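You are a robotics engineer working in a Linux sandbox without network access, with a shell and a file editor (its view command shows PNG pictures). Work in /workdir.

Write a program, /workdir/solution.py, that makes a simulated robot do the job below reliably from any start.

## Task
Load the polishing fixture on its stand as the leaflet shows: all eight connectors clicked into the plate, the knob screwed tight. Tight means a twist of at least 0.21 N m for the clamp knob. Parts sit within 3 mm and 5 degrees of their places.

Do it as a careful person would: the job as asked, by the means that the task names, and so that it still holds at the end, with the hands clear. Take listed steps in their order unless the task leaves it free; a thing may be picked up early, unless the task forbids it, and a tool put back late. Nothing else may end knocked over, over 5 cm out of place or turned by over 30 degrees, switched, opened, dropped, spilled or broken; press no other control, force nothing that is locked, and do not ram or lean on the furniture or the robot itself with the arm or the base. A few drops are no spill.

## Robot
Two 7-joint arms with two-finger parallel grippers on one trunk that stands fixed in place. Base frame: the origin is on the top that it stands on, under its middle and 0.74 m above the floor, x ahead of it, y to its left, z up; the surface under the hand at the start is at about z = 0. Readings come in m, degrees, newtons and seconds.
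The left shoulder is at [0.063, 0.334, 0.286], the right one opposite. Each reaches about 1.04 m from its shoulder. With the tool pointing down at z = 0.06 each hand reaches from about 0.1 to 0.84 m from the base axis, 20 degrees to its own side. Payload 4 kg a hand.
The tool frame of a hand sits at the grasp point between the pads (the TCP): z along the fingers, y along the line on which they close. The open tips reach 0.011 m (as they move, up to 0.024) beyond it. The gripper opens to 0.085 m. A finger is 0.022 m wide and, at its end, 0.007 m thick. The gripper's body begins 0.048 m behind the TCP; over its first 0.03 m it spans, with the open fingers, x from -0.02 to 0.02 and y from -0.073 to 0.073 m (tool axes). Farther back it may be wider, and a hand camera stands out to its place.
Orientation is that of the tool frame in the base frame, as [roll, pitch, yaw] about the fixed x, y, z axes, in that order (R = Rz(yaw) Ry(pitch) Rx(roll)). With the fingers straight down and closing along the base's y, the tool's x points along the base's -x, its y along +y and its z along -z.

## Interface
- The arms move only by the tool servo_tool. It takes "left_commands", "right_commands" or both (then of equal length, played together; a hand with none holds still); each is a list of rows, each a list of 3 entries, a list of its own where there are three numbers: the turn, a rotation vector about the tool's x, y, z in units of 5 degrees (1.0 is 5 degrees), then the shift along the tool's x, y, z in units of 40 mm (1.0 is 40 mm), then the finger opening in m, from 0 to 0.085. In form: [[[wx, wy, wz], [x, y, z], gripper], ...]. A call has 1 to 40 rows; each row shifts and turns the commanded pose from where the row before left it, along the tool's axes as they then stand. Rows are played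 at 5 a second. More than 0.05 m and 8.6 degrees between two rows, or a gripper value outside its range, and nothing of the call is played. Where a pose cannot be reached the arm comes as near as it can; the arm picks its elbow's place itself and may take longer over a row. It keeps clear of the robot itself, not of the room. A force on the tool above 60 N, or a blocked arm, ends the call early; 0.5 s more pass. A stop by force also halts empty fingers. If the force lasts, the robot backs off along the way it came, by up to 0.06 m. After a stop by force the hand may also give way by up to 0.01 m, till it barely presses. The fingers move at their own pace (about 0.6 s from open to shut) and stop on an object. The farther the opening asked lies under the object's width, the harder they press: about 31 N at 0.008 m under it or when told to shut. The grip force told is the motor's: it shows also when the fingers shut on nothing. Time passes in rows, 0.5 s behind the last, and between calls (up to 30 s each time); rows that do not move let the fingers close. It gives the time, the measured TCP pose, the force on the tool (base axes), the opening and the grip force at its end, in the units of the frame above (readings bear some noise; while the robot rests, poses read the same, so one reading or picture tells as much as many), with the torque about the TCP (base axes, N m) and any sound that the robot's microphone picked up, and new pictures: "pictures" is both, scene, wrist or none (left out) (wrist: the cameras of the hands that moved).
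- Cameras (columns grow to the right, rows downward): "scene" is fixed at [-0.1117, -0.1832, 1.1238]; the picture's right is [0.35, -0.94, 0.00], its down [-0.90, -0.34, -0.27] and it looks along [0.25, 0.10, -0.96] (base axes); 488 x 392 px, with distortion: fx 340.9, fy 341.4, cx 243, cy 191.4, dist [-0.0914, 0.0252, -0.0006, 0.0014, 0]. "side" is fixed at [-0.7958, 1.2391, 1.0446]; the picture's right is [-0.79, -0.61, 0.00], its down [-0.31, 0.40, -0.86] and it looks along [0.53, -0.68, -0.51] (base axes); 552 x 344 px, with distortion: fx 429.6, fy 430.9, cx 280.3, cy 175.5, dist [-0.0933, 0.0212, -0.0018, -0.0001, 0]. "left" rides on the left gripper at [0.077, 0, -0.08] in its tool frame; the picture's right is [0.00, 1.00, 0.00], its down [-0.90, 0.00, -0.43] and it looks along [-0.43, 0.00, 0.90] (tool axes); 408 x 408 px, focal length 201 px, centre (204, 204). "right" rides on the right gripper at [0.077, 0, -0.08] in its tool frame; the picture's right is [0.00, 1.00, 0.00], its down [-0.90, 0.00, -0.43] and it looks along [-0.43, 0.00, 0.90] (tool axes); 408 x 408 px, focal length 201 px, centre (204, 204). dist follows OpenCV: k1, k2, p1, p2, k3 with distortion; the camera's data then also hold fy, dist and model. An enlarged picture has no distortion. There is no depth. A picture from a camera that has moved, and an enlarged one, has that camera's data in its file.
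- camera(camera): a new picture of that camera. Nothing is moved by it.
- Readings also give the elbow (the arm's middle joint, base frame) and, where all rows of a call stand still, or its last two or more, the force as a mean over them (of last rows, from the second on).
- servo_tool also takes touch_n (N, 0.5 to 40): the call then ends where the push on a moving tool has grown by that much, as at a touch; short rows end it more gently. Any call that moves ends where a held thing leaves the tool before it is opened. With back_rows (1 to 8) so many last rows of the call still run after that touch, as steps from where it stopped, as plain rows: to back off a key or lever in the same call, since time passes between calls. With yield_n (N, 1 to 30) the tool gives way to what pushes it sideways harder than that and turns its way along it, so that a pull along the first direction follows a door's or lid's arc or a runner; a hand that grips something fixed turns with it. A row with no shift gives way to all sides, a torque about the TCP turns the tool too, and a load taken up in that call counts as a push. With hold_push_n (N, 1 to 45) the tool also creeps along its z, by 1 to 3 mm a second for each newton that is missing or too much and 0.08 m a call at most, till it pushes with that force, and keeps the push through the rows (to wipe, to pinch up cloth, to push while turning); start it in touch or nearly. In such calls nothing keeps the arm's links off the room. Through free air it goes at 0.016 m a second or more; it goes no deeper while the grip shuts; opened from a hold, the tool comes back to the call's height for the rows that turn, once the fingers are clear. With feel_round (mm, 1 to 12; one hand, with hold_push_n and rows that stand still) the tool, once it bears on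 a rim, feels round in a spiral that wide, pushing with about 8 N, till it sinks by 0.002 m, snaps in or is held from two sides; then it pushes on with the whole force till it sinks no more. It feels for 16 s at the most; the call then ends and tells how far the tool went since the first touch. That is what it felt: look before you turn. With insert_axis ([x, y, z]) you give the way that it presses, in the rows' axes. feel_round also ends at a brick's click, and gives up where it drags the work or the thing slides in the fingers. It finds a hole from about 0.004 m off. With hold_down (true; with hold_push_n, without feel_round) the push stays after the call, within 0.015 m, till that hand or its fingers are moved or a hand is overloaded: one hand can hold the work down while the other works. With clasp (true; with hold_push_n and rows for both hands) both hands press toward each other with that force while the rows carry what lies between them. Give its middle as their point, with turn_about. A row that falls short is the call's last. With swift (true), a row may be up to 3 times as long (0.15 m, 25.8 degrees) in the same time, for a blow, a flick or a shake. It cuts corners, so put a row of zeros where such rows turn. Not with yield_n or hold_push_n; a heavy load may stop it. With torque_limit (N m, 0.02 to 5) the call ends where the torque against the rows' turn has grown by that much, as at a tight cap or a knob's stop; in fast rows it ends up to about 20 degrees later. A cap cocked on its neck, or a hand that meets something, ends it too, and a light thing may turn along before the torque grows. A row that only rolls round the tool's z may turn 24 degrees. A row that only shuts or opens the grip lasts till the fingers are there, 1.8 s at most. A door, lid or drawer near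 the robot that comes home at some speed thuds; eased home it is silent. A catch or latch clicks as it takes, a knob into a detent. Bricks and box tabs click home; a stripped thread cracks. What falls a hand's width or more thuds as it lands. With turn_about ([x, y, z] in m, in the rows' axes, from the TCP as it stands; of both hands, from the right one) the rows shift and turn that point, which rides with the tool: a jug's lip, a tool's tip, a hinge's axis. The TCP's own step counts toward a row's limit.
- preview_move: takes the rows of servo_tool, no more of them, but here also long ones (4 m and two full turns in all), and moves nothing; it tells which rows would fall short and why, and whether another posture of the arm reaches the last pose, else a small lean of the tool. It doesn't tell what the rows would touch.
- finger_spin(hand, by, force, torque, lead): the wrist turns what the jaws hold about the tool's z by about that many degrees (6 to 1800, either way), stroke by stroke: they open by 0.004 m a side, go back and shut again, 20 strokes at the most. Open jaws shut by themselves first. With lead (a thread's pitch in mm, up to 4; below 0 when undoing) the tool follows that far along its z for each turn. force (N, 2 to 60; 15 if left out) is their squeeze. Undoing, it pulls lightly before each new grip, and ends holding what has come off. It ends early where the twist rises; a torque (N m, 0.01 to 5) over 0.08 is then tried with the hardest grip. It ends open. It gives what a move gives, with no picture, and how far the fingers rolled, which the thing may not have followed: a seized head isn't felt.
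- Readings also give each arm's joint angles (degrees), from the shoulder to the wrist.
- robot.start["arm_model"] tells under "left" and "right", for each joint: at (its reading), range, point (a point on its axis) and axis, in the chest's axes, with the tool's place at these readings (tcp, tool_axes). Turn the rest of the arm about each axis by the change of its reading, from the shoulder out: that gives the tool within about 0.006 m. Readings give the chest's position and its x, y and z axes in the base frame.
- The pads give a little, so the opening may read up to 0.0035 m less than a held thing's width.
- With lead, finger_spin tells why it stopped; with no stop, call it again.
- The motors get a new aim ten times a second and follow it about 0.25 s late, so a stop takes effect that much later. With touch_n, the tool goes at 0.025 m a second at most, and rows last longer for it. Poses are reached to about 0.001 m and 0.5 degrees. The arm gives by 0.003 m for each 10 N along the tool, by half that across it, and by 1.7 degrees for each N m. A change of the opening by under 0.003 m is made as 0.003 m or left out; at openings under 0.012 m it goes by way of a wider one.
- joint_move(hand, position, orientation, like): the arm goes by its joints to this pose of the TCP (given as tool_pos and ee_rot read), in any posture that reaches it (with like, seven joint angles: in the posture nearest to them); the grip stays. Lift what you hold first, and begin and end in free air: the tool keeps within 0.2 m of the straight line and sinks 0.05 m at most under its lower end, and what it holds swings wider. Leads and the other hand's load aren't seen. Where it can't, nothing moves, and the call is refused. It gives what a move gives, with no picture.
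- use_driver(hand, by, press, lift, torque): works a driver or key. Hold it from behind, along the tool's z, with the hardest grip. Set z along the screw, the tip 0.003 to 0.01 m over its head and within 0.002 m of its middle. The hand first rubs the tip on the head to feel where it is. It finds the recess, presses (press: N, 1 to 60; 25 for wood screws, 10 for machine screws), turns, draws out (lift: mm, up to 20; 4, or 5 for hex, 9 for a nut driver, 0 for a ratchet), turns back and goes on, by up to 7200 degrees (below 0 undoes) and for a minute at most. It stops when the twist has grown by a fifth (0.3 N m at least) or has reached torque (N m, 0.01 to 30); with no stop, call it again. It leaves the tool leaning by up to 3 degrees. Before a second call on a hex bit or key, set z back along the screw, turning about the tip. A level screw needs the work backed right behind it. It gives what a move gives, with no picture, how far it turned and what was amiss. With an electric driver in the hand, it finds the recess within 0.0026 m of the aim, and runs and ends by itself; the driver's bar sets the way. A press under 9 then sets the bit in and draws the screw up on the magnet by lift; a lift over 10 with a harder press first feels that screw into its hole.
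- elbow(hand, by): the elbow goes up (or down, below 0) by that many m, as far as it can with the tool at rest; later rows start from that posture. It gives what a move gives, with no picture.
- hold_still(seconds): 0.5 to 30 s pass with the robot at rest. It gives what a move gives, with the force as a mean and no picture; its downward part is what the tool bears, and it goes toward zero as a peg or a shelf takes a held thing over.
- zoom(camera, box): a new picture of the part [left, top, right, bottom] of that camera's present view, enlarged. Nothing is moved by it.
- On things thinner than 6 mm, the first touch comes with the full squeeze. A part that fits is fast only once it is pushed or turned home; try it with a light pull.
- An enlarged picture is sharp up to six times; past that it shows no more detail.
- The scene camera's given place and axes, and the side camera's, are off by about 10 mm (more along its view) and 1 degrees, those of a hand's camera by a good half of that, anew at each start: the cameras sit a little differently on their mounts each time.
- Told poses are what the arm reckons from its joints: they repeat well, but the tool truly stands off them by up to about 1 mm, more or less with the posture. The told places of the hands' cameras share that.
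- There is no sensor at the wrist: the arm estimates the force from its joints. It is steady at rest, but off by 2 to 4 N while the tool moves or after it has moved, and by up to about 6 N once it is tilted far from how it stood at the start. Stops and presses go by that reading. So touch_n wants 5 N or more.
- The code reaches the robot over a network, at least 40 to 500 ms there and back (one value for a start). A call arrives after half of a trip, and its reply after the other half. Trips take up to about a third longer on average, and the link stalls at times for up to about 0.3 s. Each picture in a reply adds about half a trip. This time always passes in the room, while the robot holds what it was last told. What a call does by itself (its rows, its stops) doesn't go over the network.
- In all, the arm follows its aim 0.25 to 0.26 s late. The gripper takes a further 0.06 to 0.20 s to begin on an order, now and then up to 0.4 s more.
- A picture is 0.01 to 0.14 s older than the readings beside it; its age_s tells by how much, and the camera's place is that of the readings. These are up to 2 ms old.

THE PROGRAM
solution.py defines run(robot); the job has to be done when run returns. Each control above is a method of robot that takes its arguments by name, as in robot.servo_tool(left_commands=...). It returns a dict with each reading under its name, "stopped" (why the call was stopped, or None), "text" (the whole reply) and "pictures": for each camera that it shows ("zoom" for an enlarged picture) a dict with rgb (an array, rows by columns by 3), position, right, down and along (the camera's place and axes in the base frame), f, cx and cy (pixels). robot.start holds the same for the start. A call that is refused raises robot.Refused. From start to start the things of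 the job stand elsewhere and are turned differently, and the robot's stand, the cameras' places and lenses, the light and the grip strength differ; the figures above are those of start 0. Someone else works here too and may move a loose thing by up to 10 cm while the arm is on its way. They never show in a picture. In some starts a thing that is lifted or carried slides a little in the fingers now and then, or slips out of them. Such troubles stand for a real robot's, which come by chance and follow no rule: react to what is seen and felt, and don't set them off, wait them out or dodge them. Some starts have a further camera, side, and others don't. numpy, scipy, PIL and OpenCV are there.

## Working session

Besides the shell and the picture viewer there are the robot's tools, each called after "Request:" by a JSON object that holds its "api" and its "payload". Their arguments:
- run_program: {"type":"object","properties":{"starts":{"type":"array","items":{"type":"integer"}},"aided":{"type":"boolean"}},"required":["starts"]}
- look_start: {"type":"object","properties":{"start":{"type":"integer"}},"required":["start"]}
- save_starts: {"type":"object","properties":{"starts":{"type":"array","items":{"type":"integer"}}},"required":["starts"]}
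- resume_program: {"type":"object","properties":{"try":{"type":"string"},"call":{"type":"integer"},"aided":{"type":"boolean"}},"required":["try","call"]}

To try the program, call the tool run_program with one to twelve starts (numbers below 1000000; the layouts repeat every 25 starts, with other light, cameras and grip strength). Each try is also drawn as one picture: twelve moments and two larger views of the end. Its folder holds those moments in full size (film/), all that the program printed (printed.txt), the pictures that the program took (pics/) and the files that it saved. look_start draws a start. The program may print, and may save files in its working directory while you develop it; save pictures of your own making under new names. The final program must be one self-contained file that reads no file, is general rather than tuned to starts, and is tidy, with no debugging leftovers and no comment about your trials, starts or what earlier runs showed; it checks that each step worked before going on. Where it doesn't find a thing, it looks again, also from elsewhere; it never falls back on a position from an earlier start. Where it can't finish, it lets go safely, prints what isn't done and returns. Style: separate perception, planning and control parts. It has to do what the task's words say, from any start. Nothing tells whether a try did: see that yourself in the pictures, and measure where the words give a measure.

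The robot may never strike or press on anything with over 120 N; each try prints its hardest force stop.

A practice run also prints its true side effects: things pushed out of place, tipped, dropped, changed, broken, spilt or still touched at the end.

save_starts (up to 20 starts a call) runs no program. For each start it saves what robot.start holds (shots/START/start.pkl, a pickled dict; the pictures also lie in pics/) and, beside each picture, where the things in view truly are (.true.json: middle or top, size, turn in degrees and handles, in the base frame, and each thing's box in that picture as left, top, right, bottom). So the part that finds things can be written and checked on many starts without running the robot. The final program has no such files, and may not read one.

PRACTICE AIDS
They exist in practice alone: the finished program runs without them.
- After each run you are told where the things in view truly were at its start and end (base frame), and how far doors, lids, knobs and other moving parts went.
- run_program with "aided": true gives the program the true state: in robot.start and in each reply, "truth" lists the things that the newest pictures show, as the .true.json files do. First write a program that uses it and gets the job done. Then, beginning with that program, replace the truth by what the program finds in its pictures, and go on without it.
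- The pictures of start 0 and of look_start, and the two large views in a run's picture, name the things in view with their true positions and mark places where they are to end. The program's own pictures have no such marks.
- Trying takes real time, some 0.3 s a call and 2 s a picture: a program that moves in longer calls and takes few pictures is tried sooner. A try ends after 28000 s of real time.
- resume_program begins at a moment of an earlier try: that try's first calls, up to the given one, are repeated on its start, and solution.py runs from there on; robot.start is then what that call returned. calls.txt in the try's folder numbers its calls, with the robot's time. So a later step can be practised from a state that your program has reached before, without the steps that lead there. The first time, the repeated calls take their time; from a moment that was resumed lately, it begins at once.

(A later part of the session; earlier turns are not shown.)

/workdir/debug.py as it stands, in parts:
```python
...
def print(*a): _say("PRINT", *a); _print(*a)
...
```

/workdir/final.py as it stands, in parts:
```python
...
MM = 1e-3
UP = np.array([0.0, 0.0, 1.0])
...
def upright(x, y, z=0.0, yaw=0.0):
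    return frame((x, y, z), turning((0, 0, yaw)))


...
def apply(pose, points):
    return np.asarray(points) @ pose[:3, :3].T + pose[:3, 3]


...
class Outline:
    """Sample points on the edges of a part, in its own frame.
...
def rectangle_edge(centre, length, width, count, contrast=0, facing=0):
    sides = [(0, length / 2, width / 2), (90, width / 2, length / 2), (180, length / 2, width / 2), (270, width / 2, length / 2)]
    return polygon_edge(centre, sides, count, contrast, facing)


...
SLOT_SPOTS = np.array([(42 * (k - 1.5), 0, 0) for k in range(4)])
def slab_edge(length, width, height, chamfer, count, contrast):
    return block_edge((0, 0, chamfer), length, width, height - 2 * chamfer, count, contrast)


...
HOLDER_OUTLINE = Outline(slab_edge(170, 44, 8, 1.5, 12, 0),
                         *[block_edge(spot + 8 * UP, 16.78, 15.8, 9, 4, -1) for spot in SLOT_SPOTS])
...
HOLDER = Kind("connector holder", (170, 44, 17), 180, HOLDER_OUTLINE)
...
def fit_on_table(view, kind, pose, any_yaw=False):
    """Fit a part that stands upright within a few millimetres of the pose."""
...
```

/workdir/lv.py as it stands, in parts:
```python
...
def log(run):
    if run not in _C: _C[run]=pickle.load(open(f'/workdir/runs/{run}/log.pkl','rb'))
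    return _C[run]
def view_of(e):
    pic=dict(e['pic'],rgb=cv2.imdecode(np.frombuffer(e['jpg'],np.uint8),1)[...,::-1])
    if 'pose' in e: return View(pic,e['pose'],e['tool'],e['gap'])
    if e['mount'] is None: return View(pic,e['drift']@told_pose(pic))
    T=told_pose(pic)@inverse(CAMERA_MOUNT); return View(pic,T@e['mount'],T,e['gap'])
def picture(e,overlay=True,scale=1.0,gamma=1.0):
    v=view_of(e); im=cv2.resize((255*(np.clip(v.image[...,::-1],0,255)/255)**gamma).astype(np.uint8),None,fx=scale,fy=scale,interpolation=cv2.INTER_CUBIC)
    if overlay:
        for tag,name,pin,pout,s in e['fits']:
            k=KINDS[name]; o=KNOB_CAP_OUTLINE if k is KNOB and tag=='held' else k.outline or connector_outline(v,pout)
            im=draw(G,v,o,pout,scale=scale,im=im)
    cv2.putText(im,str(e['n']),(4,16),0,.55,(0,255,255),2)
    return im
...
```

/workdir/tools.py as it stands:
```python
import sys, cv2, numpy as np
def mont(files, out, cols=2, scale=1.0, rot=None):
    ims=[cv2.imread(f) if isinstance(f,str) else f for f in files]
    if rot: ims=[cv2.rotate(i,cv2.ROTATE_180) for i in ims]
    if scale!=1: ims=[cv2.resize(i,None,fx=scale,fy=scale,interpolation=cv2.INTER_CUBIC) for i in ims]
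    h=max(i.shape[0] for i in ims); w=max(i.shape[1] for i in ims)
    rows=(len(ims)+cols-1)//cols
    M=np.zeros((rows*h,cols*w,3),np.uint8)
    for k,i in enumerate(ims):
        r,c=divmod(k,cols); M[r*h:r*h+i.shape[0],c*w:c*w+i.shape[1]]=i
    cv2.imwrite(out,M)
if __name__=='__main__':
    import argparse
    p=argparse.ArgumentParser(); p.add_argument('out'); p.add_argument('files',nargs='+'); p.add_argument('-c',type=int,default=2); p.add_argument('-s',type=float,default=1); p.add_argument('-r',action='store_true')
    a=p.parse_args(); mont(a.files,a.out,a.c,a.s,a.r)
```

```bash
cd /workdir && cat src/i_job.py debug.py
```

```text
# ======================================================================================================
# The job
# ======================================================================================================

STACK = {PLATE: 0.030, GUIDE: 0.058, LARGE_RING: 0.0865, SMALL_RING: 0.1005, KNOB: 0.1145}
SURE = 0.5


class Lookout:
    """Keeps the world up to date by taking views."""

    def __init__(self, robot, world, pilot):
        self.world, self.pilot, self.arms = world, pilot, pilot.planner.arms
        self.scene = Camera(robot, "scene")

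    def is_free(self, pose, seeker):
        """Whether nothing else that is known lies at this place."""
        others = [thing for thing in self.world.things if thing is not seeker and thing.carrier is None]
        return not any(thing.kind.covers(apply(inverse(thing.pose), pose[:3, 3])) for thing in others)

    def search(self, camera, table, thing):
        """The pose at which an enlarged view confirms the thing on this map, or None."""
        for guess in table.guesses(thing.kind, 4, 0.5):
            if self.is_free(guess, thing):
                fit = fit_on_table(camera.look(apply(guess, thing.kind.hull(15))), thing.kind, guess, any_yaw=True)
                if fit.score > SURE and fit.seen > 0.5:
                    return fit.pose
        return None

    def scan(self, camera, centre, reach):
        table = TableMap(camera.look(), centre, reach)
        for thing in [thing for thing in self.world.lost if thing.kind.outline]:
            pose = self.search(camera, table, thing)
            if pose is not None:
                self.world.find(thing, pose)

    def learn_bench(self):
        """Register the scene camera on the things found so far, and find the leaflet, the mat and the partition in it."""
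        if not self.world.things:
            return
        self.scene.mount = self.scene.told
        drift, score = find_drift(self.scene.look(), [(thing.kind, thing.pose) for thing in self.world.things])
        if score < 0.4:
            return
        self.scene.mount = drift @ self.scene.told
        self.scan(self.scene, (0.25, -0.05), 0.7)
        view, stand = self.scene.look(), self.world.one(STAND)
        leaflet = max((fit_leaflet([view], guess, 20) for guess in guess_leaflet(view)), key=lambda fit: fit.score)
        if stand and leaflet.score > 0.3:
            self.world.things.append(Thing(LEAFLET, leaflet.pose))
            self.world.mat = mat_corners(view)
            self.world.partition = find_partition(self.world.mat, bench_frame(stand.pose, leaflet.pose), leaflet.pose)

    def survey(self):
        self.world.lost += [Thing(kind, np.eye(4)) for kind in (STAND, HOLDER, HOLDER, PLATE, GUIDE, LARGE_RING, SMALL_RING, KNOB)]
        for arm in self.arms:
            arm.camera.calibrate()
            self.scan(arm.camera, (0.25, -0.05), 0.6)
        self.learn_bench()
        self.seek()

    def seek(self, near=None):
        """Look for what is lost: with both arms at rest, then from one place after another."""
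        def done():
            return not self.world.lost and self.world.partition is not None

        spots = np.array([(x, y, 0) for x in (0.3, 0.05, 0.52) for y in (-0.1, 0.15, -0.35, 0.4, -0.58)])
        if near is not None:
            spots = np.vstack([near[:3, 3] * (1, 1, 0), spots[np.argsort(np.linalg.norm(spots - near[:3, 3], axis=1))]])
        for index, spot in enumerate(spots):
            if done():
                return
            try:
                if index == (0 if near is None else 1):
                    for arm in self.arms:
                        self.pilot.rest(arm)
                    self.learn_bench() if self.world.partition is None else self.scan(self.scene, (0.25, -0.05), 0.7)
                viewpoint = not done() and self.pilot.planner.viewpoint(spot, self.pilot.busy)
                if viewpoint:
                    self.pilot.travel(*viewpoint)
                    self.scan(viewpoint[0].camera, spot, 0.3)
                    if self.world.partition is None:
                        self.learn_bench()
            except Setback as setback:
                print(f"While looking around, {setback}.")

    def track(self, view, thing):
        """Correct the place of a thing that should be where it was; tells whether it is, or None if it is hidden."""
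        pose = upright(*thing.pose[:2, 3], 0 if thing.carrier is None else STACK[thing.kind], yaw_of(thing.pose))
        fit = fit_on_table(view, thing.kind, pose)
        if fit.seen < 0.12 and not view.shows(view.project(apply(pose, thing.kind.hull()))).all():
            return None
        if fit.score > SURE - 0.05:
            thing.put(fit.pose, thing.carrier)
        return fit.score > SURE - 0.05

    def check_around(self, arm, centre):
        """Follow the loose things near the hand that somebody has moved; tells whether there were any."""
        view, moved = arm.camera.look(), False
        for thing in self.world.things:
            if thing.carrier is None and thing.kind not in (STAND, LEAFLET, CONNECTOR) and apart(thing.pose, centre) < 0.25:
                fit = fit_on_table(view, thing.kind, thing.pose)
                if fit.score < 0.4 and np.mean(view.shows(view.project(apply(thing.pose, thing.kind.hull())))) > 0.5:
                    pose = self.search(arm.camera, TableMap(view, thing.pose[:2, 3], 0.12 + thing.kind.radius), thing)
                    if pose is not None:
                        moved |= apart(pose, thing.pose) > 8 * MM
                        thing.put(pose)
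        return moved

    def check_part(self, arm, part):
        """Measure a part that is about to be taken."""
        thing = part.carrier if part.kind is CONNECTOR and part.carrier else part
        if not self.track(arm.camera.look(apply(thing.pose, thing.kind.hull(10))), thing):
            self.world.lose(thing)
            raise Setback(f"the {thing.kind.name} isn't where it was")

    def check_hold(self, arm, part, seat, height_known=False):
        """Measure the held part in the fingers, and what it is to be set on; tells whether the part has slid."""
        anchor = seat.carrier
        points = [apply(part.pose, part.kind.hull(12)), *([apply(anchor.pose, anchor.kind.hull(5))] if anchor else [])]
        view = arm.camera.look(np.vstack(points))
        fit = fit_held(view, part.kind, part.pose, height_known)
        slid = has_slid(part.pose, fit.pose)
        if fit.score > 0.35:
            part.put(fit.pose, arm)
        view.hide(apply(part.pose, part.kind.hull(2)))
        if anchor and self.track(view, anchor) is False and part.kind is CONNECTOR:
            raise Setback(f"the {anchor.kind.name} isn't in its place")
        return slid


ENTRIES = {PLATE: 10 * MM, CONNECTOR: 10 * MM, GUIDE: 67 * MM, LARGE_RING: 38.5 * MM, SMALL_RING: 24.5 * MM, KNOB: 10.5 * MM}
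TOUCH = 9
HARDEST_PUSH = 48
KNOB_LEAD, KNOB_TORQUE = 1.25, 0.32


def tool_over(part, seat, height):
    """The tool's pose that holds the part this high over the seat, turned the nearest way that fits."""
    spin = yaw_of(inverse(seat.pose) @ part.pose)
    spin = part.kind.period * round(spin / part.kind.period) if part.kind.period else spin
    return shifted(seat.pose @ upright(0, 0, 0, spin), height * UP) @ inverse(part.place)


class Handler:
    """Takes parts and sets them down."""

    def __init__(self, world, pilot, lookout):
        self.world, self.pilot, self.lookout = world, pilot, lookout
        self.held, self.height_in_doubt = None, False

    def descend(self, arm, stance, way):
        """Follow the way down but for its last pose, once the arm is known to reach that."""
        if not arm.can_reach(*way):
            arm.shunned.append(stance.joints)
            raise Setback(f"the {arm.side} arm can't come down in this posture")
        arm.move(*way[:-1])

    def lift_clear(self, arm, top):
        """Rise straight up, to the height of this pose."""
        arm.move(shifted(arm.aim, max(top[2, 3] - arm.aim[2, 3], 0) * UP))

    def pick(self, arm, stance):
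        part, grip, grasp = stance.target, GRIPS[stance.target.kind], stance.grasp.pose
        self.pilot.travel(arm, stance.joints)
        if self.lookout.check_around(arm, part.pose):
            raise Setback("something was moved")
        self.lookout.check_part(arm, part)
        near = max(0.07 - part.pose[2, 3], (part.kind.size[2] + 8) * MM) - grip.tips * MM
        arm.opening = grip.opening()
        above = shifted(part.pose @ grasp, rise_over(part.pose) * UP)
        self.descend(arm, stance, [above, shifted(part.pose @ grasp, near * UP), part.pose @ grasp])
        try:
            self.lookout.check_part(arm, part)
            goal = part.pose @ grasp
            arm.move(shifted(goal, near * UP), goal, step=0.005, touch_n=TOUCH)
            if arm.pose[2, 3] > goal[2, 3] + 2.5 * MM:
                arm.shunned.append(stance.joints)
                raise Setback(f"the fingers met something beside the {part.kind.name}")
            arm.set_fingers(0.0)
            if abs(arm.gap - grip.width(stance.grasp.yaw)) > 4 * MM:
                arm.set_fingers(grip.opening())
                raise Setback(f"the fingers didn't close on the {part.kind.name}")
            part.put(part.pose, arm)
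            part.place[1, 3] = inverse(grasp)[1, 3]
            self.held, self.height_in_doubt = part, False
        finally:
            self.lift_clear(arm, above)

    def check_grip(self, arm):
        if self.held and arm.gap < 2 * MM:
            part, self.held = self.held, None
            part.put(part.pose)
            self.world.lose(part)
            arm.set_fingers(GRIPS[part.kind].opening())
            raise Setback(f"the {part.kind.name} slipped out")

    def check_hold(self, arm, seat):
        self.check_grip(arm)
        if self.lookout.check_hold(arm, self.held, seat):
            self.height_in_doubt = True
            raise Setback(f"the {self.held.kind.name} has slid in the fingers")

    def place(self, arm, stance):
        part, seat = self.held, stance.target
        self.check_grip(arm)
        self.pilot.travel(arm, stance.joints)
        self.check_hold(arm, seat)
        entry = ENTRIES[part.kind] if seat.carrier else 0.0
        above = tool_over(part, seat, rise_over(seat.pose))
        self.descend(arm, stance, [above, tool_over(part, seat, entry + 14 * MM), tool_over(part, seat, 0)])
        try:
            self.check_hold(arm, seat)
            if part.kind is CONNECTOR and seat.carrier and self.height_in_doubt:
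                self.gauge(arm, seat)
            goal = tool_over(part, seat, 0)
            arm.move(tool_over(part, seat, entry + 7 * MM), step=0.005)
            if seat.carrier is None:
                self.sink(arm, shifted(goal, -10 * MM * UP), TOUCH)
            elif part.kind is CONNECTOR:
                self.click_in(arm, goal)
            elif part.kind is KNOB:
                self.screw_on(arm, goal)
            else:
                self.lower(arm, goal)
            arm.set_fingers(GRIPS[part.kind].opening())
            part.put(goal @ part.place, seat.carrier)
            self.held = None
        finally:
            self.lift_clear(arm, above)
        self.check_seat(arm, part)

    def sink(self, arm, goal, force):
        """Go straight down until the force is felt or the goal is passed; gives the height left."""
        arm.sink(arm.aim[2, 3] - goal[2, 3] + 5 * MM, force)
        self.check_grip(arm)
        return arm.pose[2, 3] - goal[2, 3]

    def gauge(self, arm, seat):
        """Touch the connector on the rim of its socket, to learn how low it hangs in the fingers."""
        part, hover, rim = self.held, arm.aim, seat.pose[2, 3] + ENTRIES[CONNECTOR]
        arm.move(shifted(tool_over(part, seat, 22 * MM), 4 * MM * hover[:3, 1]), step=0.005)
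        self.sink(arm, tool_over(part, seat, 5 * MM), TOUCH - 2)
        if not arm.stopped:
            raise Setback("the connector doesn't touch its socket")
        part.put(at_height(arm.camera.pose[:3, 3], part.pose, rim), arm)
        self.lift_clear(arm, tool_over(part, seat, 22 * MM))
        self.lookout.check_hold(arm, part, seat, height_known=True)
        self.height_in_doubt = False

    def lower(self, arm, goal):
        if self.sink(arm, goal, TOUCH) > 2.5 * MM:
            arm.feel_in(TOUCH)
            if self.sink(arm, goal, TOUCH + 3) > 2.5 * MM:
                raise Setback(f"the {self.held.kind.name} doesn't go down")

    def click_in(self, arm, goal):
        if self.sink(arm, goal, 12) > 7 * MM and "snap" not in arm.heard:
            arm.feel_in(12)
        if "snap" not in arm.heard and (arm.pose[2, 3] - goal[2, 3] > 7 * MM or apart(arm.pose, goal) > 3 * MM):
            self.height_in_doubt = True
            raise Setback("the connector doesn't find its socket")
        start, step = arm.pose, 5 * MM
        while "snap" not in arm.heard and arm.force[2] < HARDEST_PUSH and arm.pose[2, 3] > goal[2, 3] - 4 * MM and apart(arm.pose, start) < 3 * MM:
            arm.move(shifted(arm.aim, -step * UP), step=0.002)
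            step = 2.5 * MM
            if arm.stopped:
                break
        clicked = "snap" in arm.heard
        self.lift_clear(arm, arm.pose)
        if not clicked:
            self.height_in_doubt = True
            raise Setback("the connector doesn't click")

    def screw_on(self, arm, goal):
        self.sink(arm, goal, 6)
        for _ in range(4):
            arm.spin(1800, force=15, torque=KNOB_TORQUE, lead=KNOB_LEAD)
            if arm.stopped:
                break

    def check_seat(self, arm, part):
        view = arm.camera.look(apply(part.pose, part.kind.hull(10)))
        seen = shows_connector(view, part.pose) if part.kind is CONNECTOR else self.lookout.track(view, part)
        if seen is False:
            print(f"The {part.kind.name} isn't seen in its place.")


@dataclass
class Step:
    """A step of the leaflet: its parts, and the seats that they go into."""
    name: str
    parts: list
    seats: list

    def open_ends(self):
        """The parts and the seats that are still to be joined."""
        pairs = [(part, seat) for part in self.parts for seat in self.seats
                 if part.carrier is seat.carrier and apart(part.pose, seat.pose) < 10 * MM]
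        joined = [one for pair in pairs for one in pair]
        return [part for part in self.parts if part not in joined], [seat for seat in self.seats if seat not in joined]


def leaflet_steps(world):
    stand, plate, guide = world.one(STAND), world.one(PLATE), world.one(GUIDE)
    bench = inverse(bench_frame(stand.pose, world.one(LEAFLET).pose))
    far, near = sorted(world.all(HOLDER), key=lambda holder: -(bench @ holder.pose)[1, 3])

    def sockets(side):
        """The far or the near sockets, as the plate lies now."""
        seats = [Thing(CONNECTOR, frame((spot + 3 * UP) * MM), plate) for spot in SOCKET_SPOTS]
        return [seat for seat in seats if side * (bench @ seat.pose)[1, 3] > 0]

    def on(carrier, kind):
        return [Thing(kind, frame((STACK[kind] - STACK.get(carrier.kind, 0)) * UP), carrier)]

    far_ones, near_ones = world.on(far), world.on(near)
    yield Step("the plate on its stand", [plate], on(stand, PLATE))
    yield Step("the far four connectors", far_ones, sockets(1))
    yield Step("the near four connectors", near_ones, sockets(-1))
    yield Step("the boot guide", [guide], on(plate, GUIDE))
    for kind in (LARGE_RING, SMALL_RING, KNOB):
        yield Step(f"the {kind.name}", [world.one(kind)], on(guide, kind))


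class Job:
    def __init__(self, robot):
        self.world, self.arms = World(), [Arm(robot, side) for side in ("left", "right")]
        self.planner = Planner(self.world, self.arms)
        self.pilot = Pilot(self.planner)
        self.lookout = Lookout(robot, self.world, self.pilot)
        self.handler = Handler(self.world, self.pilot, self.lookout)

    def bring_one(self, parts, seats):
        """Bring one of the parts into one of the seats, or to a free spot on its way there."""
        arm, handler = self.pilot.busy, self.handler
        handler.check_grip(arm)
        if handler.held:
            stance = self.planner.onward(arm, handler.held, seats)
            if not stance:
                raise Setback(f"there is no place for the {handler.held.kind.name}")
            return handler.place(arm, stance)
        if self.world.lost:
            self.lookout.seek(self.world.lost[0].pose)
        if self.world.lost:
            raise Failure(f"the {self.world.lost[0].kind.name} isn't found")
        transfer = self.planner.next_transfer(parts, seats, arm)
        if not transfer:
            raise Setback(f"no grasp brings the {parts[0].kind.name} on")
        handler.pick(transfer.arm, transfer.pick)
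        handler.place(transfer.arm, transfer.place)

    def work_through(self, step):
        tries = 0
        while (ends := step.open_ends())[1]:
            try:
                self.bring_one(*ends)
            except Setback as setback:
                print(f"Setback: {setback}.")
            tries += 1
            if len(step.open_ends()[1]) < len(ends[1]):
                tries = 0
                for arm in self.arms:
                    arm.shunned.clear()
            elif tries > MOST_TRIES:
                raise Failure(f"{step.name} didn't work out")

    def run(self):
        world = self.world
        self.lookout.survey()
        for holder in world.all(HOLDER):
            world.things += [Thing(CONNECTOR, frame((spot + 8 * UP) * MM), holder) for spot in SLOT_SPOTS]
        for step in leaflet_steps(world):
            self.work_through(step)
        self.pilot.rest(self.pilot.busy)


MOST_TRIES = 8


class Failure(Exception):
    """The job can't go on."""


def run(robot):
    try:
        Job(robot).run()
    except (Setback, Failure) as failure:
        print(f"Not done: {failure}.")


# ---- practice only ----
import pickle, traceback, time
np.set_printoptions(precision=2, suppress=True, linewidth=200)
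_F = open("debug.txt", "w"); _LOG = []; _N = dict(calls=0, t=0.0, pics=0); _print = print
def _say(*a): _print(f"[{_N['calls']} t{_N['t']:.0f}]", *a, file=_F); _F.flush()
def print(*a): _say("PRINT", *a); _print(*a)
def _d(P): return f"{P[:3,3]/MM} y{yaw_of(P):.1f} l{turn_vector(P[:3,:3]@turning((0,0,-yaw_of(P))))[:2]}"
class _Robot:
    def __init__(s, r): s._r = r; s.start = r.start; s.Refused = r.Refused
    def __getattr__(s, name):
        def call(**k):
            _N["calls"] += 1
            try: r = getattr(s._r, name)(**k)
            except s.Refused as e: _say("REFUSED", name, e); raise
            _N["t"] = r.get("t", _N["t"])
            side = k.get("hand") or next((x[:-9] for x in k if x.endswith("_commands")), None)
            if name == "preview_move":
                if "fall short" in r["text"]: _say("preview", r["text"][:400])
            elif side:
                extra = [l for l in r["text"].split("\n") if not l.startswith(("left_", "right_", "chest", "t:", "right joints allow", "left joints allow"))]
                opt = {a: b for a, b in k.items() if a not in ("hand", "position", "orientation", "like", "pictures", "insert_axis") and not a.endswith("_commands")}
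                e = f" dq{np.abs(np.array(r[side+'_joint angles'])-k['like']).max():.0f} q{np.array(r[side+'_joint angles']).round()}" if name == "joint_move" else ""
                _say(f"  {name[:5]} {side[0]} {opt or ''} {np.array(r[side+'_tool_pos'])*1e3} F{np.array(r[side+'_force'])} g{r[side+'_finger_gap']*1e3:.1f}{e}", (r["stopped"] or "").split("; the commanded")[0].replace("the force on the tool changed by as much as was asked", "TOUCH").split("hand): ")[-1], [l for l in extra if not l.startswith("stopped in row")] or "", f"T{r[side+'_torque']}" if name == "finger_spin" else "")
            return r
        return call
def _wrap(owner, name, after=None, before=None):
    f = owner[name] if isinstance(owner, dict) else getattr(owner, name)
    def g(*a, **k):
        if before: before(*a, **k)
        r = f(*a, **k)
        if after: after(r, *a, **k)
        return r
    if isinstance(owner, dict): owner[name] = g
    else: setattr(owner, name, g)
def _view(v, cam, pic):
    _N["pics"] += 1; v.n = _N["pics"]
    _LOG.append(dict(n=v.n, call=_N["calls"], cam=cam.name, pose=v.pose, tool=v.tool, gap=v.gap, fits=[],
                     pic={k: x for k, x in pic.items() if k != "rgb"}, jpg=cv2.imencode(".png", pic["rgb"][..., ::-1])[1].tobytes()))
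_wrap(Camera, "view", _view)
def _fit(tag):
    def after(f, view, kind, pose, *a, **k):
        _LOG[view.n - 1]["fits"].append((tag, kind.name, pose, f.pose, f.score))
        if tag == "held": _say(f"  held#{view.n} {kind.name} d{(inverse(view.tool)@f.pose)[:3,3]/MM-(inverse(view.tool)@pose)[:3,3]/MM} r{turn_vector(view.tool[:3,:3].T@f.pose[:3,:3]@pose[:3,:3].T@view.tool[:3,:3])} s{f.score:.2f}/{f.seen:.2f} at {f.pose[:3,3]/MM}")
        elif view.focal[0] > 205 and view.distortion is None or f.score < .5: _say(f"  fit#{view.n} {kind.name} {f.pose[:3,3]/MM} d{(f.pose[:3,3]-pose[:3,3])/MM} y{yaw_of(f.pose):.1f} s{f.score:.2f}/{f.seen:.2f}")
    return after
_wrap(globals(), "fit_on_table", _fit("table")); _wrap(globals(), "fit_held", _fit("held"))
_wrap(globals(), "find_mount", lambda r, *a: _say("mount", round(r[1], 2), (r[0][:3, 3] - SIGHT_LINE[:3, 3]) / MM))
_wrap(globals(), "find_drift", lambda r, *a: _say("drift", round(r[1], 2)))
_wrap(Lookout, "survey", lambda r, s: _say("WORLD", [(t.kind.name, t.pose[:2, 3].round(3).tolist(), round(yaw_of(t.pose))) for t in s.world.things], "LOST", [t.kind.name for t in s.world.lost]))
def _save(): pickle.dump(_LOG, open("log.pkl", "wb"))
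_wrap(Handler, "pick", before=lambda s, arm, st: _say("PICK", st.target.kind.name, arm.side, f"y{st.grasp.yaw} t{st.grasp.tilt} c{st.cost:.0f}", st.target.pose[:3, 3] / MM))
_wrap(Handler, "place", before=lambda s, arm, st: _say("PLACE", st.target.kind.name, arm.side, f"y{st.grasp.yaw} t{st.grasp.tilt} c{st.cost:.0f}", st.target.pose[:3, 3] / MM, "" if st.target.carrier else "STAGE"))
_run = run
def run(robot):
    try: _run(_Robot(robot))
    except Exception: print(traceback.format_exc())
    finally: _save(); _print("end", _N)
```

```bash
cd /workdir && ls && cat exp.py | head -120 && cat lv.py && cat hv.py && cat ed.py
```

```text
base0.py
build.sh
cal0.pkl
cals.pkl
clicks.py
debug.py
debug.txt
dev.py
ed.py
emb.py
exp.py
final.py
fit0.py
found.pkl
hv.py
lay.py
lv.py
m1.py
m10.py
m11.py
m12.py
m13.py
m14.py
m15.py
m16.py
m17.py
m18.py
m19.py
m2.py
m20.py
m21.py
m22.py
m23.py
m24.py
m25.py
m26.py
m27.py
m3.py
m4.py
m5.py
m6.py
m7.py
m8.py
m9.py
mkx.py
mounts.py
old
p1.py
p2.py
p3.py
par0.pkl
pics
runs
shots
show.py
solution.py
src
start0
t.py
tools.py
v
walls.pkl
xbase.py
def compliance(arm):
    tools, points, axes = arm.kinematics.forward(arm.joints[None])
    J = np.cross(axes[0,:4], tools[0][:3,3]-points[0,:4]).T
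    return J@J.T/970+.32e-3*np.eye(3)
def xrun(robot):
    L,R=make_arms(robot); C=compliance(R)
    out=unit(np.array([223.25-204.8,92.32-48.9,0])); P0=R.pose
    def tell(F):
        r=robot.camera(camera="right")["truth"]
        d=(R.pose[:3,3]-p0[:3,3])/MM; f=R.force-f0
        _print(F, np.array([d@out,d[2]]), np.array([f@out,f[2]]), f"{R.gap*1e3:.1f}", R.heard, [(x["centre"][2],x["tilt"]) for x in r if "plate" in x["name"] or abs(x["centre"][1]-.093)<.01])
    for h in (50,46,42,38,34,30,38):
        R.set_fingers(.017); R.move(shifted(P0,(h-16)*MM*UP)); R.set_fingers(0.); _print(h,R.gap)
    p0=R.pose; f0=R.force
    for F in (10,15,19,23,27,31,35,39,43,47,51):
        R.move(shifted(p0, C@(-F*UP-out*.1*F)), step=0.002); tell(F)
        if apart(R.pose,p0)>4*MM: break
# view logged pictures: python3 lv.py run n n n ... [-c cols] [-s scale] [-n (no overlay)]
from dev import *
G=globals(); load('a','b','c','d','d2','e','f','g')
CAMERA_MOUNT = frame((0.077, 0.0, -0.0796), np.array([[0, -0.90254, -0.43061], [1, 0, 0], [0, -0.43061, 0.90254]]))
KINDS={k.name:k for k in (STAND,HOLDER,PLATE,GUIDE,LARGE_RING,SMALL_RING,KNOB,CONNECTOR,LEAFLET)}
_C={}
def log(run):
    if run not in _C: _C[run]=pickle.load(open(f'/workdir/runs/{run}/log.pkl','rb'))
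    return _C[run]
def view_of(e):
    pic=dict(e['pic'],rgb=cv2.imdecode(np.frombuffer(e['jpg'],np.uint8),1)[...,::-1])
    if 'pose' in e: return View(pic,e['pose'],e['tool'],e['gap'])
    if e['mount'] is None: return View(pic,e['drift']@told_pose(pic))
    T=told_pose(pic)@inverse(CAMERA_MOUNT); return View(pic,T@e['mount'],T,e['gap'])
def picture(e,overlay=True,scale=1.0,gamma=1.0):
    v=view_of(e); im=cv2.resize((255*(np.clip(v.image[...,::-1],0,255)/255)**gamma).astype(np.uint8),None,fx=scale,fy=scale,interpolation=cv2.INTER_CUBIC)
    if overlay:
        for tag,name,pin,pout,s in e['fits']:
            k=KINDS[name]; o=KNOB_CAP_OUTLINE if k is KNOB and tag=='held' else k.outline or connector_outline(v,pout)
            im=draw(G,v,o,pout,scale=scale,im=im)
    cv2.putText(im,str(e['n']),(4,16),0,.55,(0,255,255),2)
    return im
if __name__=='__main__':
    a=sys.argv[1:]; opt=lambda k,d:(float(a.pop(a.index(k)+1)),a.remove(k))[0] if k in a else d
    c=int(opt('-c',3)); s=opt('-s',1.0); gm=opt('-g',1.0); ov='-n' not in a; a=[x for x in a if x!='-n']
    L=log(a[0]); mont([picture(L[int(n)-1],ov,s,gm) for n in a[1:]],'v/a.png',c,1)
# rectified views of the held part: python3 hv.py run n...
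from lv import *
def rect(v,size=420,f=1500,centre=(0,0,0.008)):
    T=v.tool; c=apply(T,centre); z=unit(c-v.eye); x=unit(T[:3,1]-z*(z@T[:3,1])); y=np.cross(z,x)
    u,w=np.meshgrid(np.arange(size//2)-size/4,np.arange(int(size*1.4))-size*.7)
    P=v.eye+z+u[...,None]/f*x+w[...,None]/f*y
    im=cv2.remap(v.image[...,::-1].copy(),v.project(P).astype(np.float32),None,cv2.INTER_CUBIC)
    def pr(p):
        d=p-v.eye; return np.stack([d@x/(d@z)*f+size/4,d@y/(d@z)*f+size*.7],-1)
    return (255*(np.clip(im,0,255)/255)**.7).astype(np.uint8),pr
if __name__=='__main__':
    ims=[]
    for a in sys.argv[1:]:
        if '_' in a: L=log(a); continue
        e=L[int(a)-1]; v=view_of(e); im,pr=rect(v)
        for tag,name,pin,pout,s in e['fits']:
            if tag=='held':
                o=KINDS[name].outline or connector_outline(v,pin)
                for p in pr(apply(pin,o.points)): cv2.circle(im,tuple(np.round(p*16).astype(int)),14,(0,255,255),-1,cv2.LINE_AA,4)
        cv2.putText(im,a,(4,16),0,.55,(0,255,255),2); ims.append(im)
    mont(ims,'v/a.png',min(len(ims),7),1)
def sub(path, old, new, count=1):
    path='/workdir/'+path; s=open(path).read(); assert old in s, (path, old[:70]); open(path,'w').write(s.replace(old,new,count))
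def between(path, start, end, new):
    path='/workdir/'+path; s=open(path).read(); i=s.index(start); j=s.index(end,i) if end else len(s); open(path,'w').write(s[:i]+new+s[j:])
```

```bash
cd /workdir && cat dev.py && cat > m28.py <<'E'
from lv import *
for s in (0,1,2,3,4,6):
    L=log(f'016_start{s}')
    print(s,[(e['n'],round(f[4],2)) for e in L for f in e['fits'] if f[1]=='connector holder' and e['pic']['f']>205 and e['cam']!='scene'])
E
python3 m28.py; ls runs | tr '\n' ' '; ls shots/0 shots/0/pics; cat shots/0/pics/*right*.true.json | head -c 1500
```

```text
import pickle,glob,time,sys,os
import numpy as np,cv2
from tools import mont
np.set_printoptions(precision=2,suppress=True,linewidth=170)
def load(*names):
    g=sys._getframe(1).f_globals
    for n in names:
        f=glob.glob(f'/workdir/src/{n}_*.py')[0]; exec(compile(open(f).read(),f,'exec'),g)
def draw(g,view,outline,pose,w=2,scale=1.0,im=None):
    im=cv2.resize(np.clip(view.image[...,::-1],0,255).astype(np.uint8),None,fx=scale,fy=scale,interpolation=cv2.INTER_CUBIC) if im is None else im
    i,n,f,ok=g['find_edges'](view,outline,pose,w); p=view.project(g['apply'](pose,outline.points[i]))
    good=ok&(np.abs(np.sum((p-f)*n,1))<.8)
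    for a,o in zip(p,good): cv2.circle(im,tuple(np.round(((a+.5)*scale-.5)*16).astype(int)),16,(0,255,0) if o else (0,0,255),-1,cv2.LINE_AA,4)
    return im
def fitdims(g,views,make,pose,p,free,windows=(6,4,3,2,2)):
    from scipy.optimize import least_squares
    p=dict(p); d=np.zeros(3+3*len(views))
    def at(d,k): return g['frame'](pose[:3,3]+np.array([d[0],d[1],0])*1e-3+d[3+3*k:6+3*k]*1e-3,g['turning']((0,0,d[2]))@pose[:3,:3])
    for w in windows:
        E=[g['find_edges'](v,make(p),at(d,k),w) for k,v in enumerate(views)]
        def res(x):
            o=make(dict(p,**dict(zip(free,x)))); dd=x[len(free):]
            return np.concatenate([np.sum((v.project(g['apply'](at(dd,k),o.points[i]))-f)*n,1)[ok] for k,(v,(i,n,f,ok)) in enumerate(zip(views,E))]+[dd[3:]/.15])
        r=least_squares(res,np.concatenate([[p[k] for k in free],d]),loss='cauchy',f_scale=max(.3,w/6),max_nfev=8)
        p.update(zip(free,r.x)); d=r.x[len(free):]
    print({k:round(float(p[k]),2) for k in free},d[:3],'med',round(np.median(np.abs(r.fun)),2))
    return p,[at(d,k) for k in range(len(views))]
0 [(5, 0.89), (11, 0.79), (29, 0.89), (30, 0.77), (35, 0.88), (36, 0.86), (41, 0.91), (42, 0.95), (47, 0.96), (48, 0.97), (53, 0.85), (54, 0.77), (59, 0.89), (60, 0.89), (65, 0.93), (66, 0.93), (71, 0.94), (72, 0.89)]
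1 [(5, 0.77), (14, 0.29), (15, 0.22), (33, 0.82), (34, 0.62), (39, 0.51), (40, 0.5), (47, 0.79), (48, 0.8)]
2 [(4, 0.81), (11, 0.83), (25, 0.81), (26, 0.81), (31, 0.81), (32, 0.71), (37, 0.93), (38, 0.88), (43, 0.96), (44, 0.88), (49, 0.87), (50, 0.69), (55, 0.62), (56, 0.56), (61, 0.88), (62, 0.94), (83, 0.88), (84, 0.99)]
3 [(5, 0.9), (11, 0.23), (26, 0.86), (27, 0.84), (32, 0.84), (33, 0.92), (38, 0.91), (39, 0.94), (44, 0.96), (45, 0.96), (50, 0.83), (51, 0.82), (56, 0.77), (57, 0.85), (62, 0.9), (63, 0.93), (68, 0.93), (69, 0.96)]
4 [(5, 0.22), (6, 0.24), (7, 0.23), (8, 0.24), (17, 0.89), (18, 0.18), (19, 0.19), (39, 0.85), (40, 0.81), (45, 0.89), (46, 0.84)]
6 [(5, 0.17), (6, 0.18), (12, 0.88), (27, 0.84), (28, 0.84), (33, 0.87), (34, 0.81), (43, 0.92), (44, 0.86), (49, 0.96), (50, 0.88), (55, 0.82), (56, 0.74), (61, 0.74), (62, 0.8), (67, 0.57), (68, 0.63), (69, 0.75), (70, 0.45), (72, 0.45), (73, 0.33), (74, 0.33), (78, 0.88), (79, 0.85), (84, 0.93), (85, 0.95)]
002_start0 003_start0 004_start0 005_start0 006_start0 007_start14 007_start16 007_start2 007_start7 008_start0 008_start11 008_start3 009_start0 010_start0 011_start0 012_start0 012_start3 013_start0 014_start3 015_start3 016_start0 016_start1 016_start2 016_start3 016_start4 016_start6 017_start4 018_start4 019_start4 020_start4 021_start4 022_start4 023_start4 shots/0:
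pics
start.pkl

shots/0/pics:
000_left.json
000_left.png
000_left.true.json
000_right.json
000_right.png
000_right.true.json
000_scene.json
000_scene.png
000_scene.true.json
000_side.json
000_side.png
000_side.true.json
{"time_s": 0.0, "things": [{"name": "polishing plate", "centre": [0.221, 0.239, 0.047], "size": [0.13, 0.13, 0.095], "yaw": 32.0, "tilt": 0, "foot_top_z": [0.0, 0.095]}, {"name": "boot guide", "centre": [0.197, 0.452, 0.015], "size": [0.124, 0.124, 0.029], "yaw": -12.0, "tilt": 0, "foot_top_z": [0.0, 0.029]}, {"name": "large ring weight", "centre": [0.296, -0.411, 0.007], "size": [0.056, 0.056, 0.014], "yaw": -36.0, "tilt": 0, "foot_top_z": [0.0, 0.014], "box": [128, 100, 159, 133]}, {"name": "small ring weight", "centre": [0.011, -0.189, 0.007], "size": [0.042, 0.042, 0.014], "yaw": -132.0, "tilt": 0, "foot_top_z": [0.0, 0.014]}, {"name": "cured connector", "centre": [0.213, -0.131, 0.036], "size": [0.009, 0.008, 0.055], "yaw": -86.0, "tilt": 0, "foot_top_z": [0.008, 0.063], "box": [300, 58, 319, 69]}, {"name": "cured connector", "centre": [0.216, -0.173, 0.036], "size": [0.009, 0.008, 0.055], "yaw": -86.0, "tilt": 0, "foot_top_z": [0.008, 0.063], "box": [275, 60, 290, 70]}, {"name": "cured connector", "centre": [0.219, -0.215, 0.036], "size": [0.009, 0.008, 0.055], "yaw": -86.0, "tilt": 0, "foot_top_z": [0.008, 0.063], "box": [250, 62, 261, 72]}, {"name": "cured connector", "centre": [0.221, -0.257, 0.036], "size": [0.009, 0.008, 0.055], "yaw": -86.0, "tilt": 0, "foot_top_z": [0.008, 0.063], "box": [225, 64, 232, 74]}, {"name": "cured connector", "centre": [0.341, -0.121, 0.036], "size": [0.009, 0.008, 0.055], "yaw": -112.0, "tilt": 0, "foot_top_z": [0.008, 0.063], "box": [
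```

```bash
cd /workdir && cat > m29.py <<'E'
from lv import *
ims=[picture(log(f'016_start{s}')[n-1],True,1.15) for s,n in ((6,67),(6,68),(6,70),(1,39),(1,40),(2,56))]
mont(ims,'v/a.png',3,1)
E
python3 m29.py
```

```text
(no output)
```

View /workdir/v/a.png

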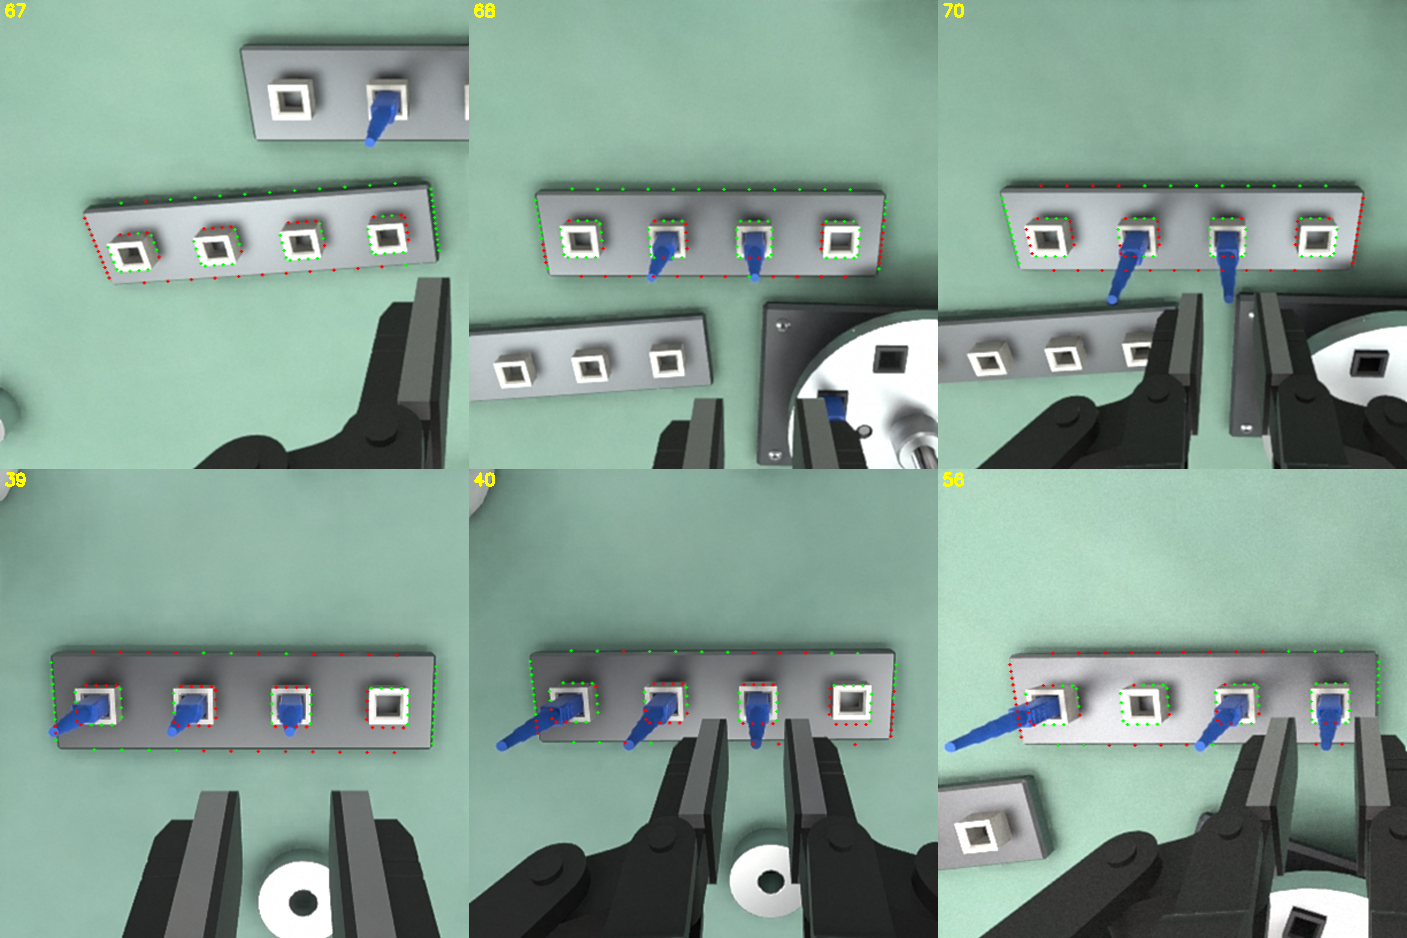

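```bash
cd /workdir && cat > m30.py <<'E'
from lv import *
rng=np.random.default_rng(0)
def collars(n=4): return [rectangle_edge(s+17*UP,16.78,15.8,n,-1) for s in SLOT_SPOTS]
def mouths(n=3): return [rectangle_edge(s+17*UP,12.5,11.5,n,1) for s in SLOT_SPOTS]
O={'old':HOLDER_OUTLINE,
 'col+mouth':Outline(*collars(),*mouths()),
 'col+mouth+slab':Outline(*collars(),*mouths(),slab_edge(170,44,8,1.5,8,0)),
 'col+slab':Outline(*collars(),slab_edge(170,44,8,1.5,8,0)),
 'col+mouth+top':Outline(*collars(),*mouths(),rectangle_edge((0,0,8),167,41,8,0)),
}
cases=[]
for s in (0,1,2,3,4,6):
    for e in log(f'016_start{s}'):
        for f in e['fits']:
            if f[1]=='connector holder' and e['cam']!='scene' and f[4]>.4 and e['pic']['f']>205: cases.append((s,e,f))
print(len(cases))
R={k:[] for k in O}
for s,e,f in cases:
    v=view_of(e); pert=[f[3]@upright(*rng.uniform(-2,2,2)*MM,0,rng.uniform(-1.5,1.5)) for _ in range(4)]
    row=f"{s} {e['n']:3d}"
    for k,o in O.items():
        kind=replace(HOLDER,outline=o)
        F=[fit_on_table(v,kind,p) for p in pert]
        P=np.array([apply(x.pose,SLOT_SPOTS[[0,3]]*MM+0.025*UP)/MM for x in F]); sp=np.abs(P-np.median(P,0)).max()
        d=np.abs(np.median(P,0)-apply(f[3],SLOT_SPOTS[[0,3]]*MM+0.025*UP)/MM).max()
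        R[k].append((min(x.score for x in F),sp,d)); row+=f" | {R[k][-1][0]:.2f} {sp:.1f} {d:.1f}"
    if f[4]<.7: print(row)
for k,r in R.items():
    r=np.array(r); print(k,np.percentile(r[:,0],[0,5,50]),np.percentile(r[:,1],[50,90,100]),np.percentile(r[:,2],[50,90,100]))
E
time python3 m30.py
```

```text
87
1  34 | 0.62 0.4 0.4 | 0.74 0.0 0.4 | 0.73 0.0 0.4 | 0.76 0.0 0.4 | 0.74 0.0 0.4
1  39 | 0.52 0.7 0.7 | 0.76 0.0 1.3 | 0.76 0.0 1.4 | 0.83 0.0 1.4 | 0.77 0.0 1.4
1  40 | 0.50 2.0 0.0 | 0.72 0.0 2.0 | 0.70 0.0 2.1 | 0.76 0.0 2.1 | 0.73 0.0 2.1
2  50 | 0.69 0.8 0.1 | 0.84 0.0 0.9 | 0.84 0.0 0.8 | 0.85 0.0 0.8 | 0.83 0.0 0.8
2  55 | 0.61 0.0 0.1 | 0.70 0.0 0.3 | 0.66 0.0 0.1 | 0.74 0.0 0.2 | 0.74 0.0 0.5
2  56 | 0.57 0.0 0.1 | 0.71 0.1 0.2 | 0.63 0.0 0.2 | 0.68 0.0 0.3 | 0.70 0.0 0.4
6  67 | 0.56 0.0 0.2 | 0.38 0.0 0.1 | 0.47 0.0 0.4 | 0.69 0.0 0.6 | 0.49 0.0 0.4
6  68 | 0.41 2.7 0.4 | 0.71 0.0 0.1 | 0.63 0.0 0.2 | 0.80 0.0 0.2 | 0.75 0.0 0.3
6  70 | 0.50 0.0 0.8 | 0.71 0.0 0.6 | 0.54 0.0 0.6 | 0.59 0.0 0.6 | 0.76 0.0 0.7
6  72 | 0.45 0.0 0.1 | 0.74 0.0 0.0 | 0.64 0.0 0.1 | 0.72 0.0 0.1 | 0.80 0.0 0.1
old [0.41 0.52 0.85] [0.   0.9  3.03] [0.04 0.23 1.3 ]
col+mouth [0.38 0.6  0.79] [0.01 0.02 3.56] [0.12 0.47 2.03]
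col+mouth+slab [0.47 0.65 0.81] [0.   0.01 0.05] [0.08 0.33 2.1 ]
col+slab [0.59 0.74 0.88] [0.   0.01 0.06] [0.08 0.31 2.14]
col+mouth+top [0.34 0.55 0.77] [0.   0.01 1.78] [0.14 0.61 2.08]
real	0m9.325s
user	0m9.411s
sys	0m0.116s
```

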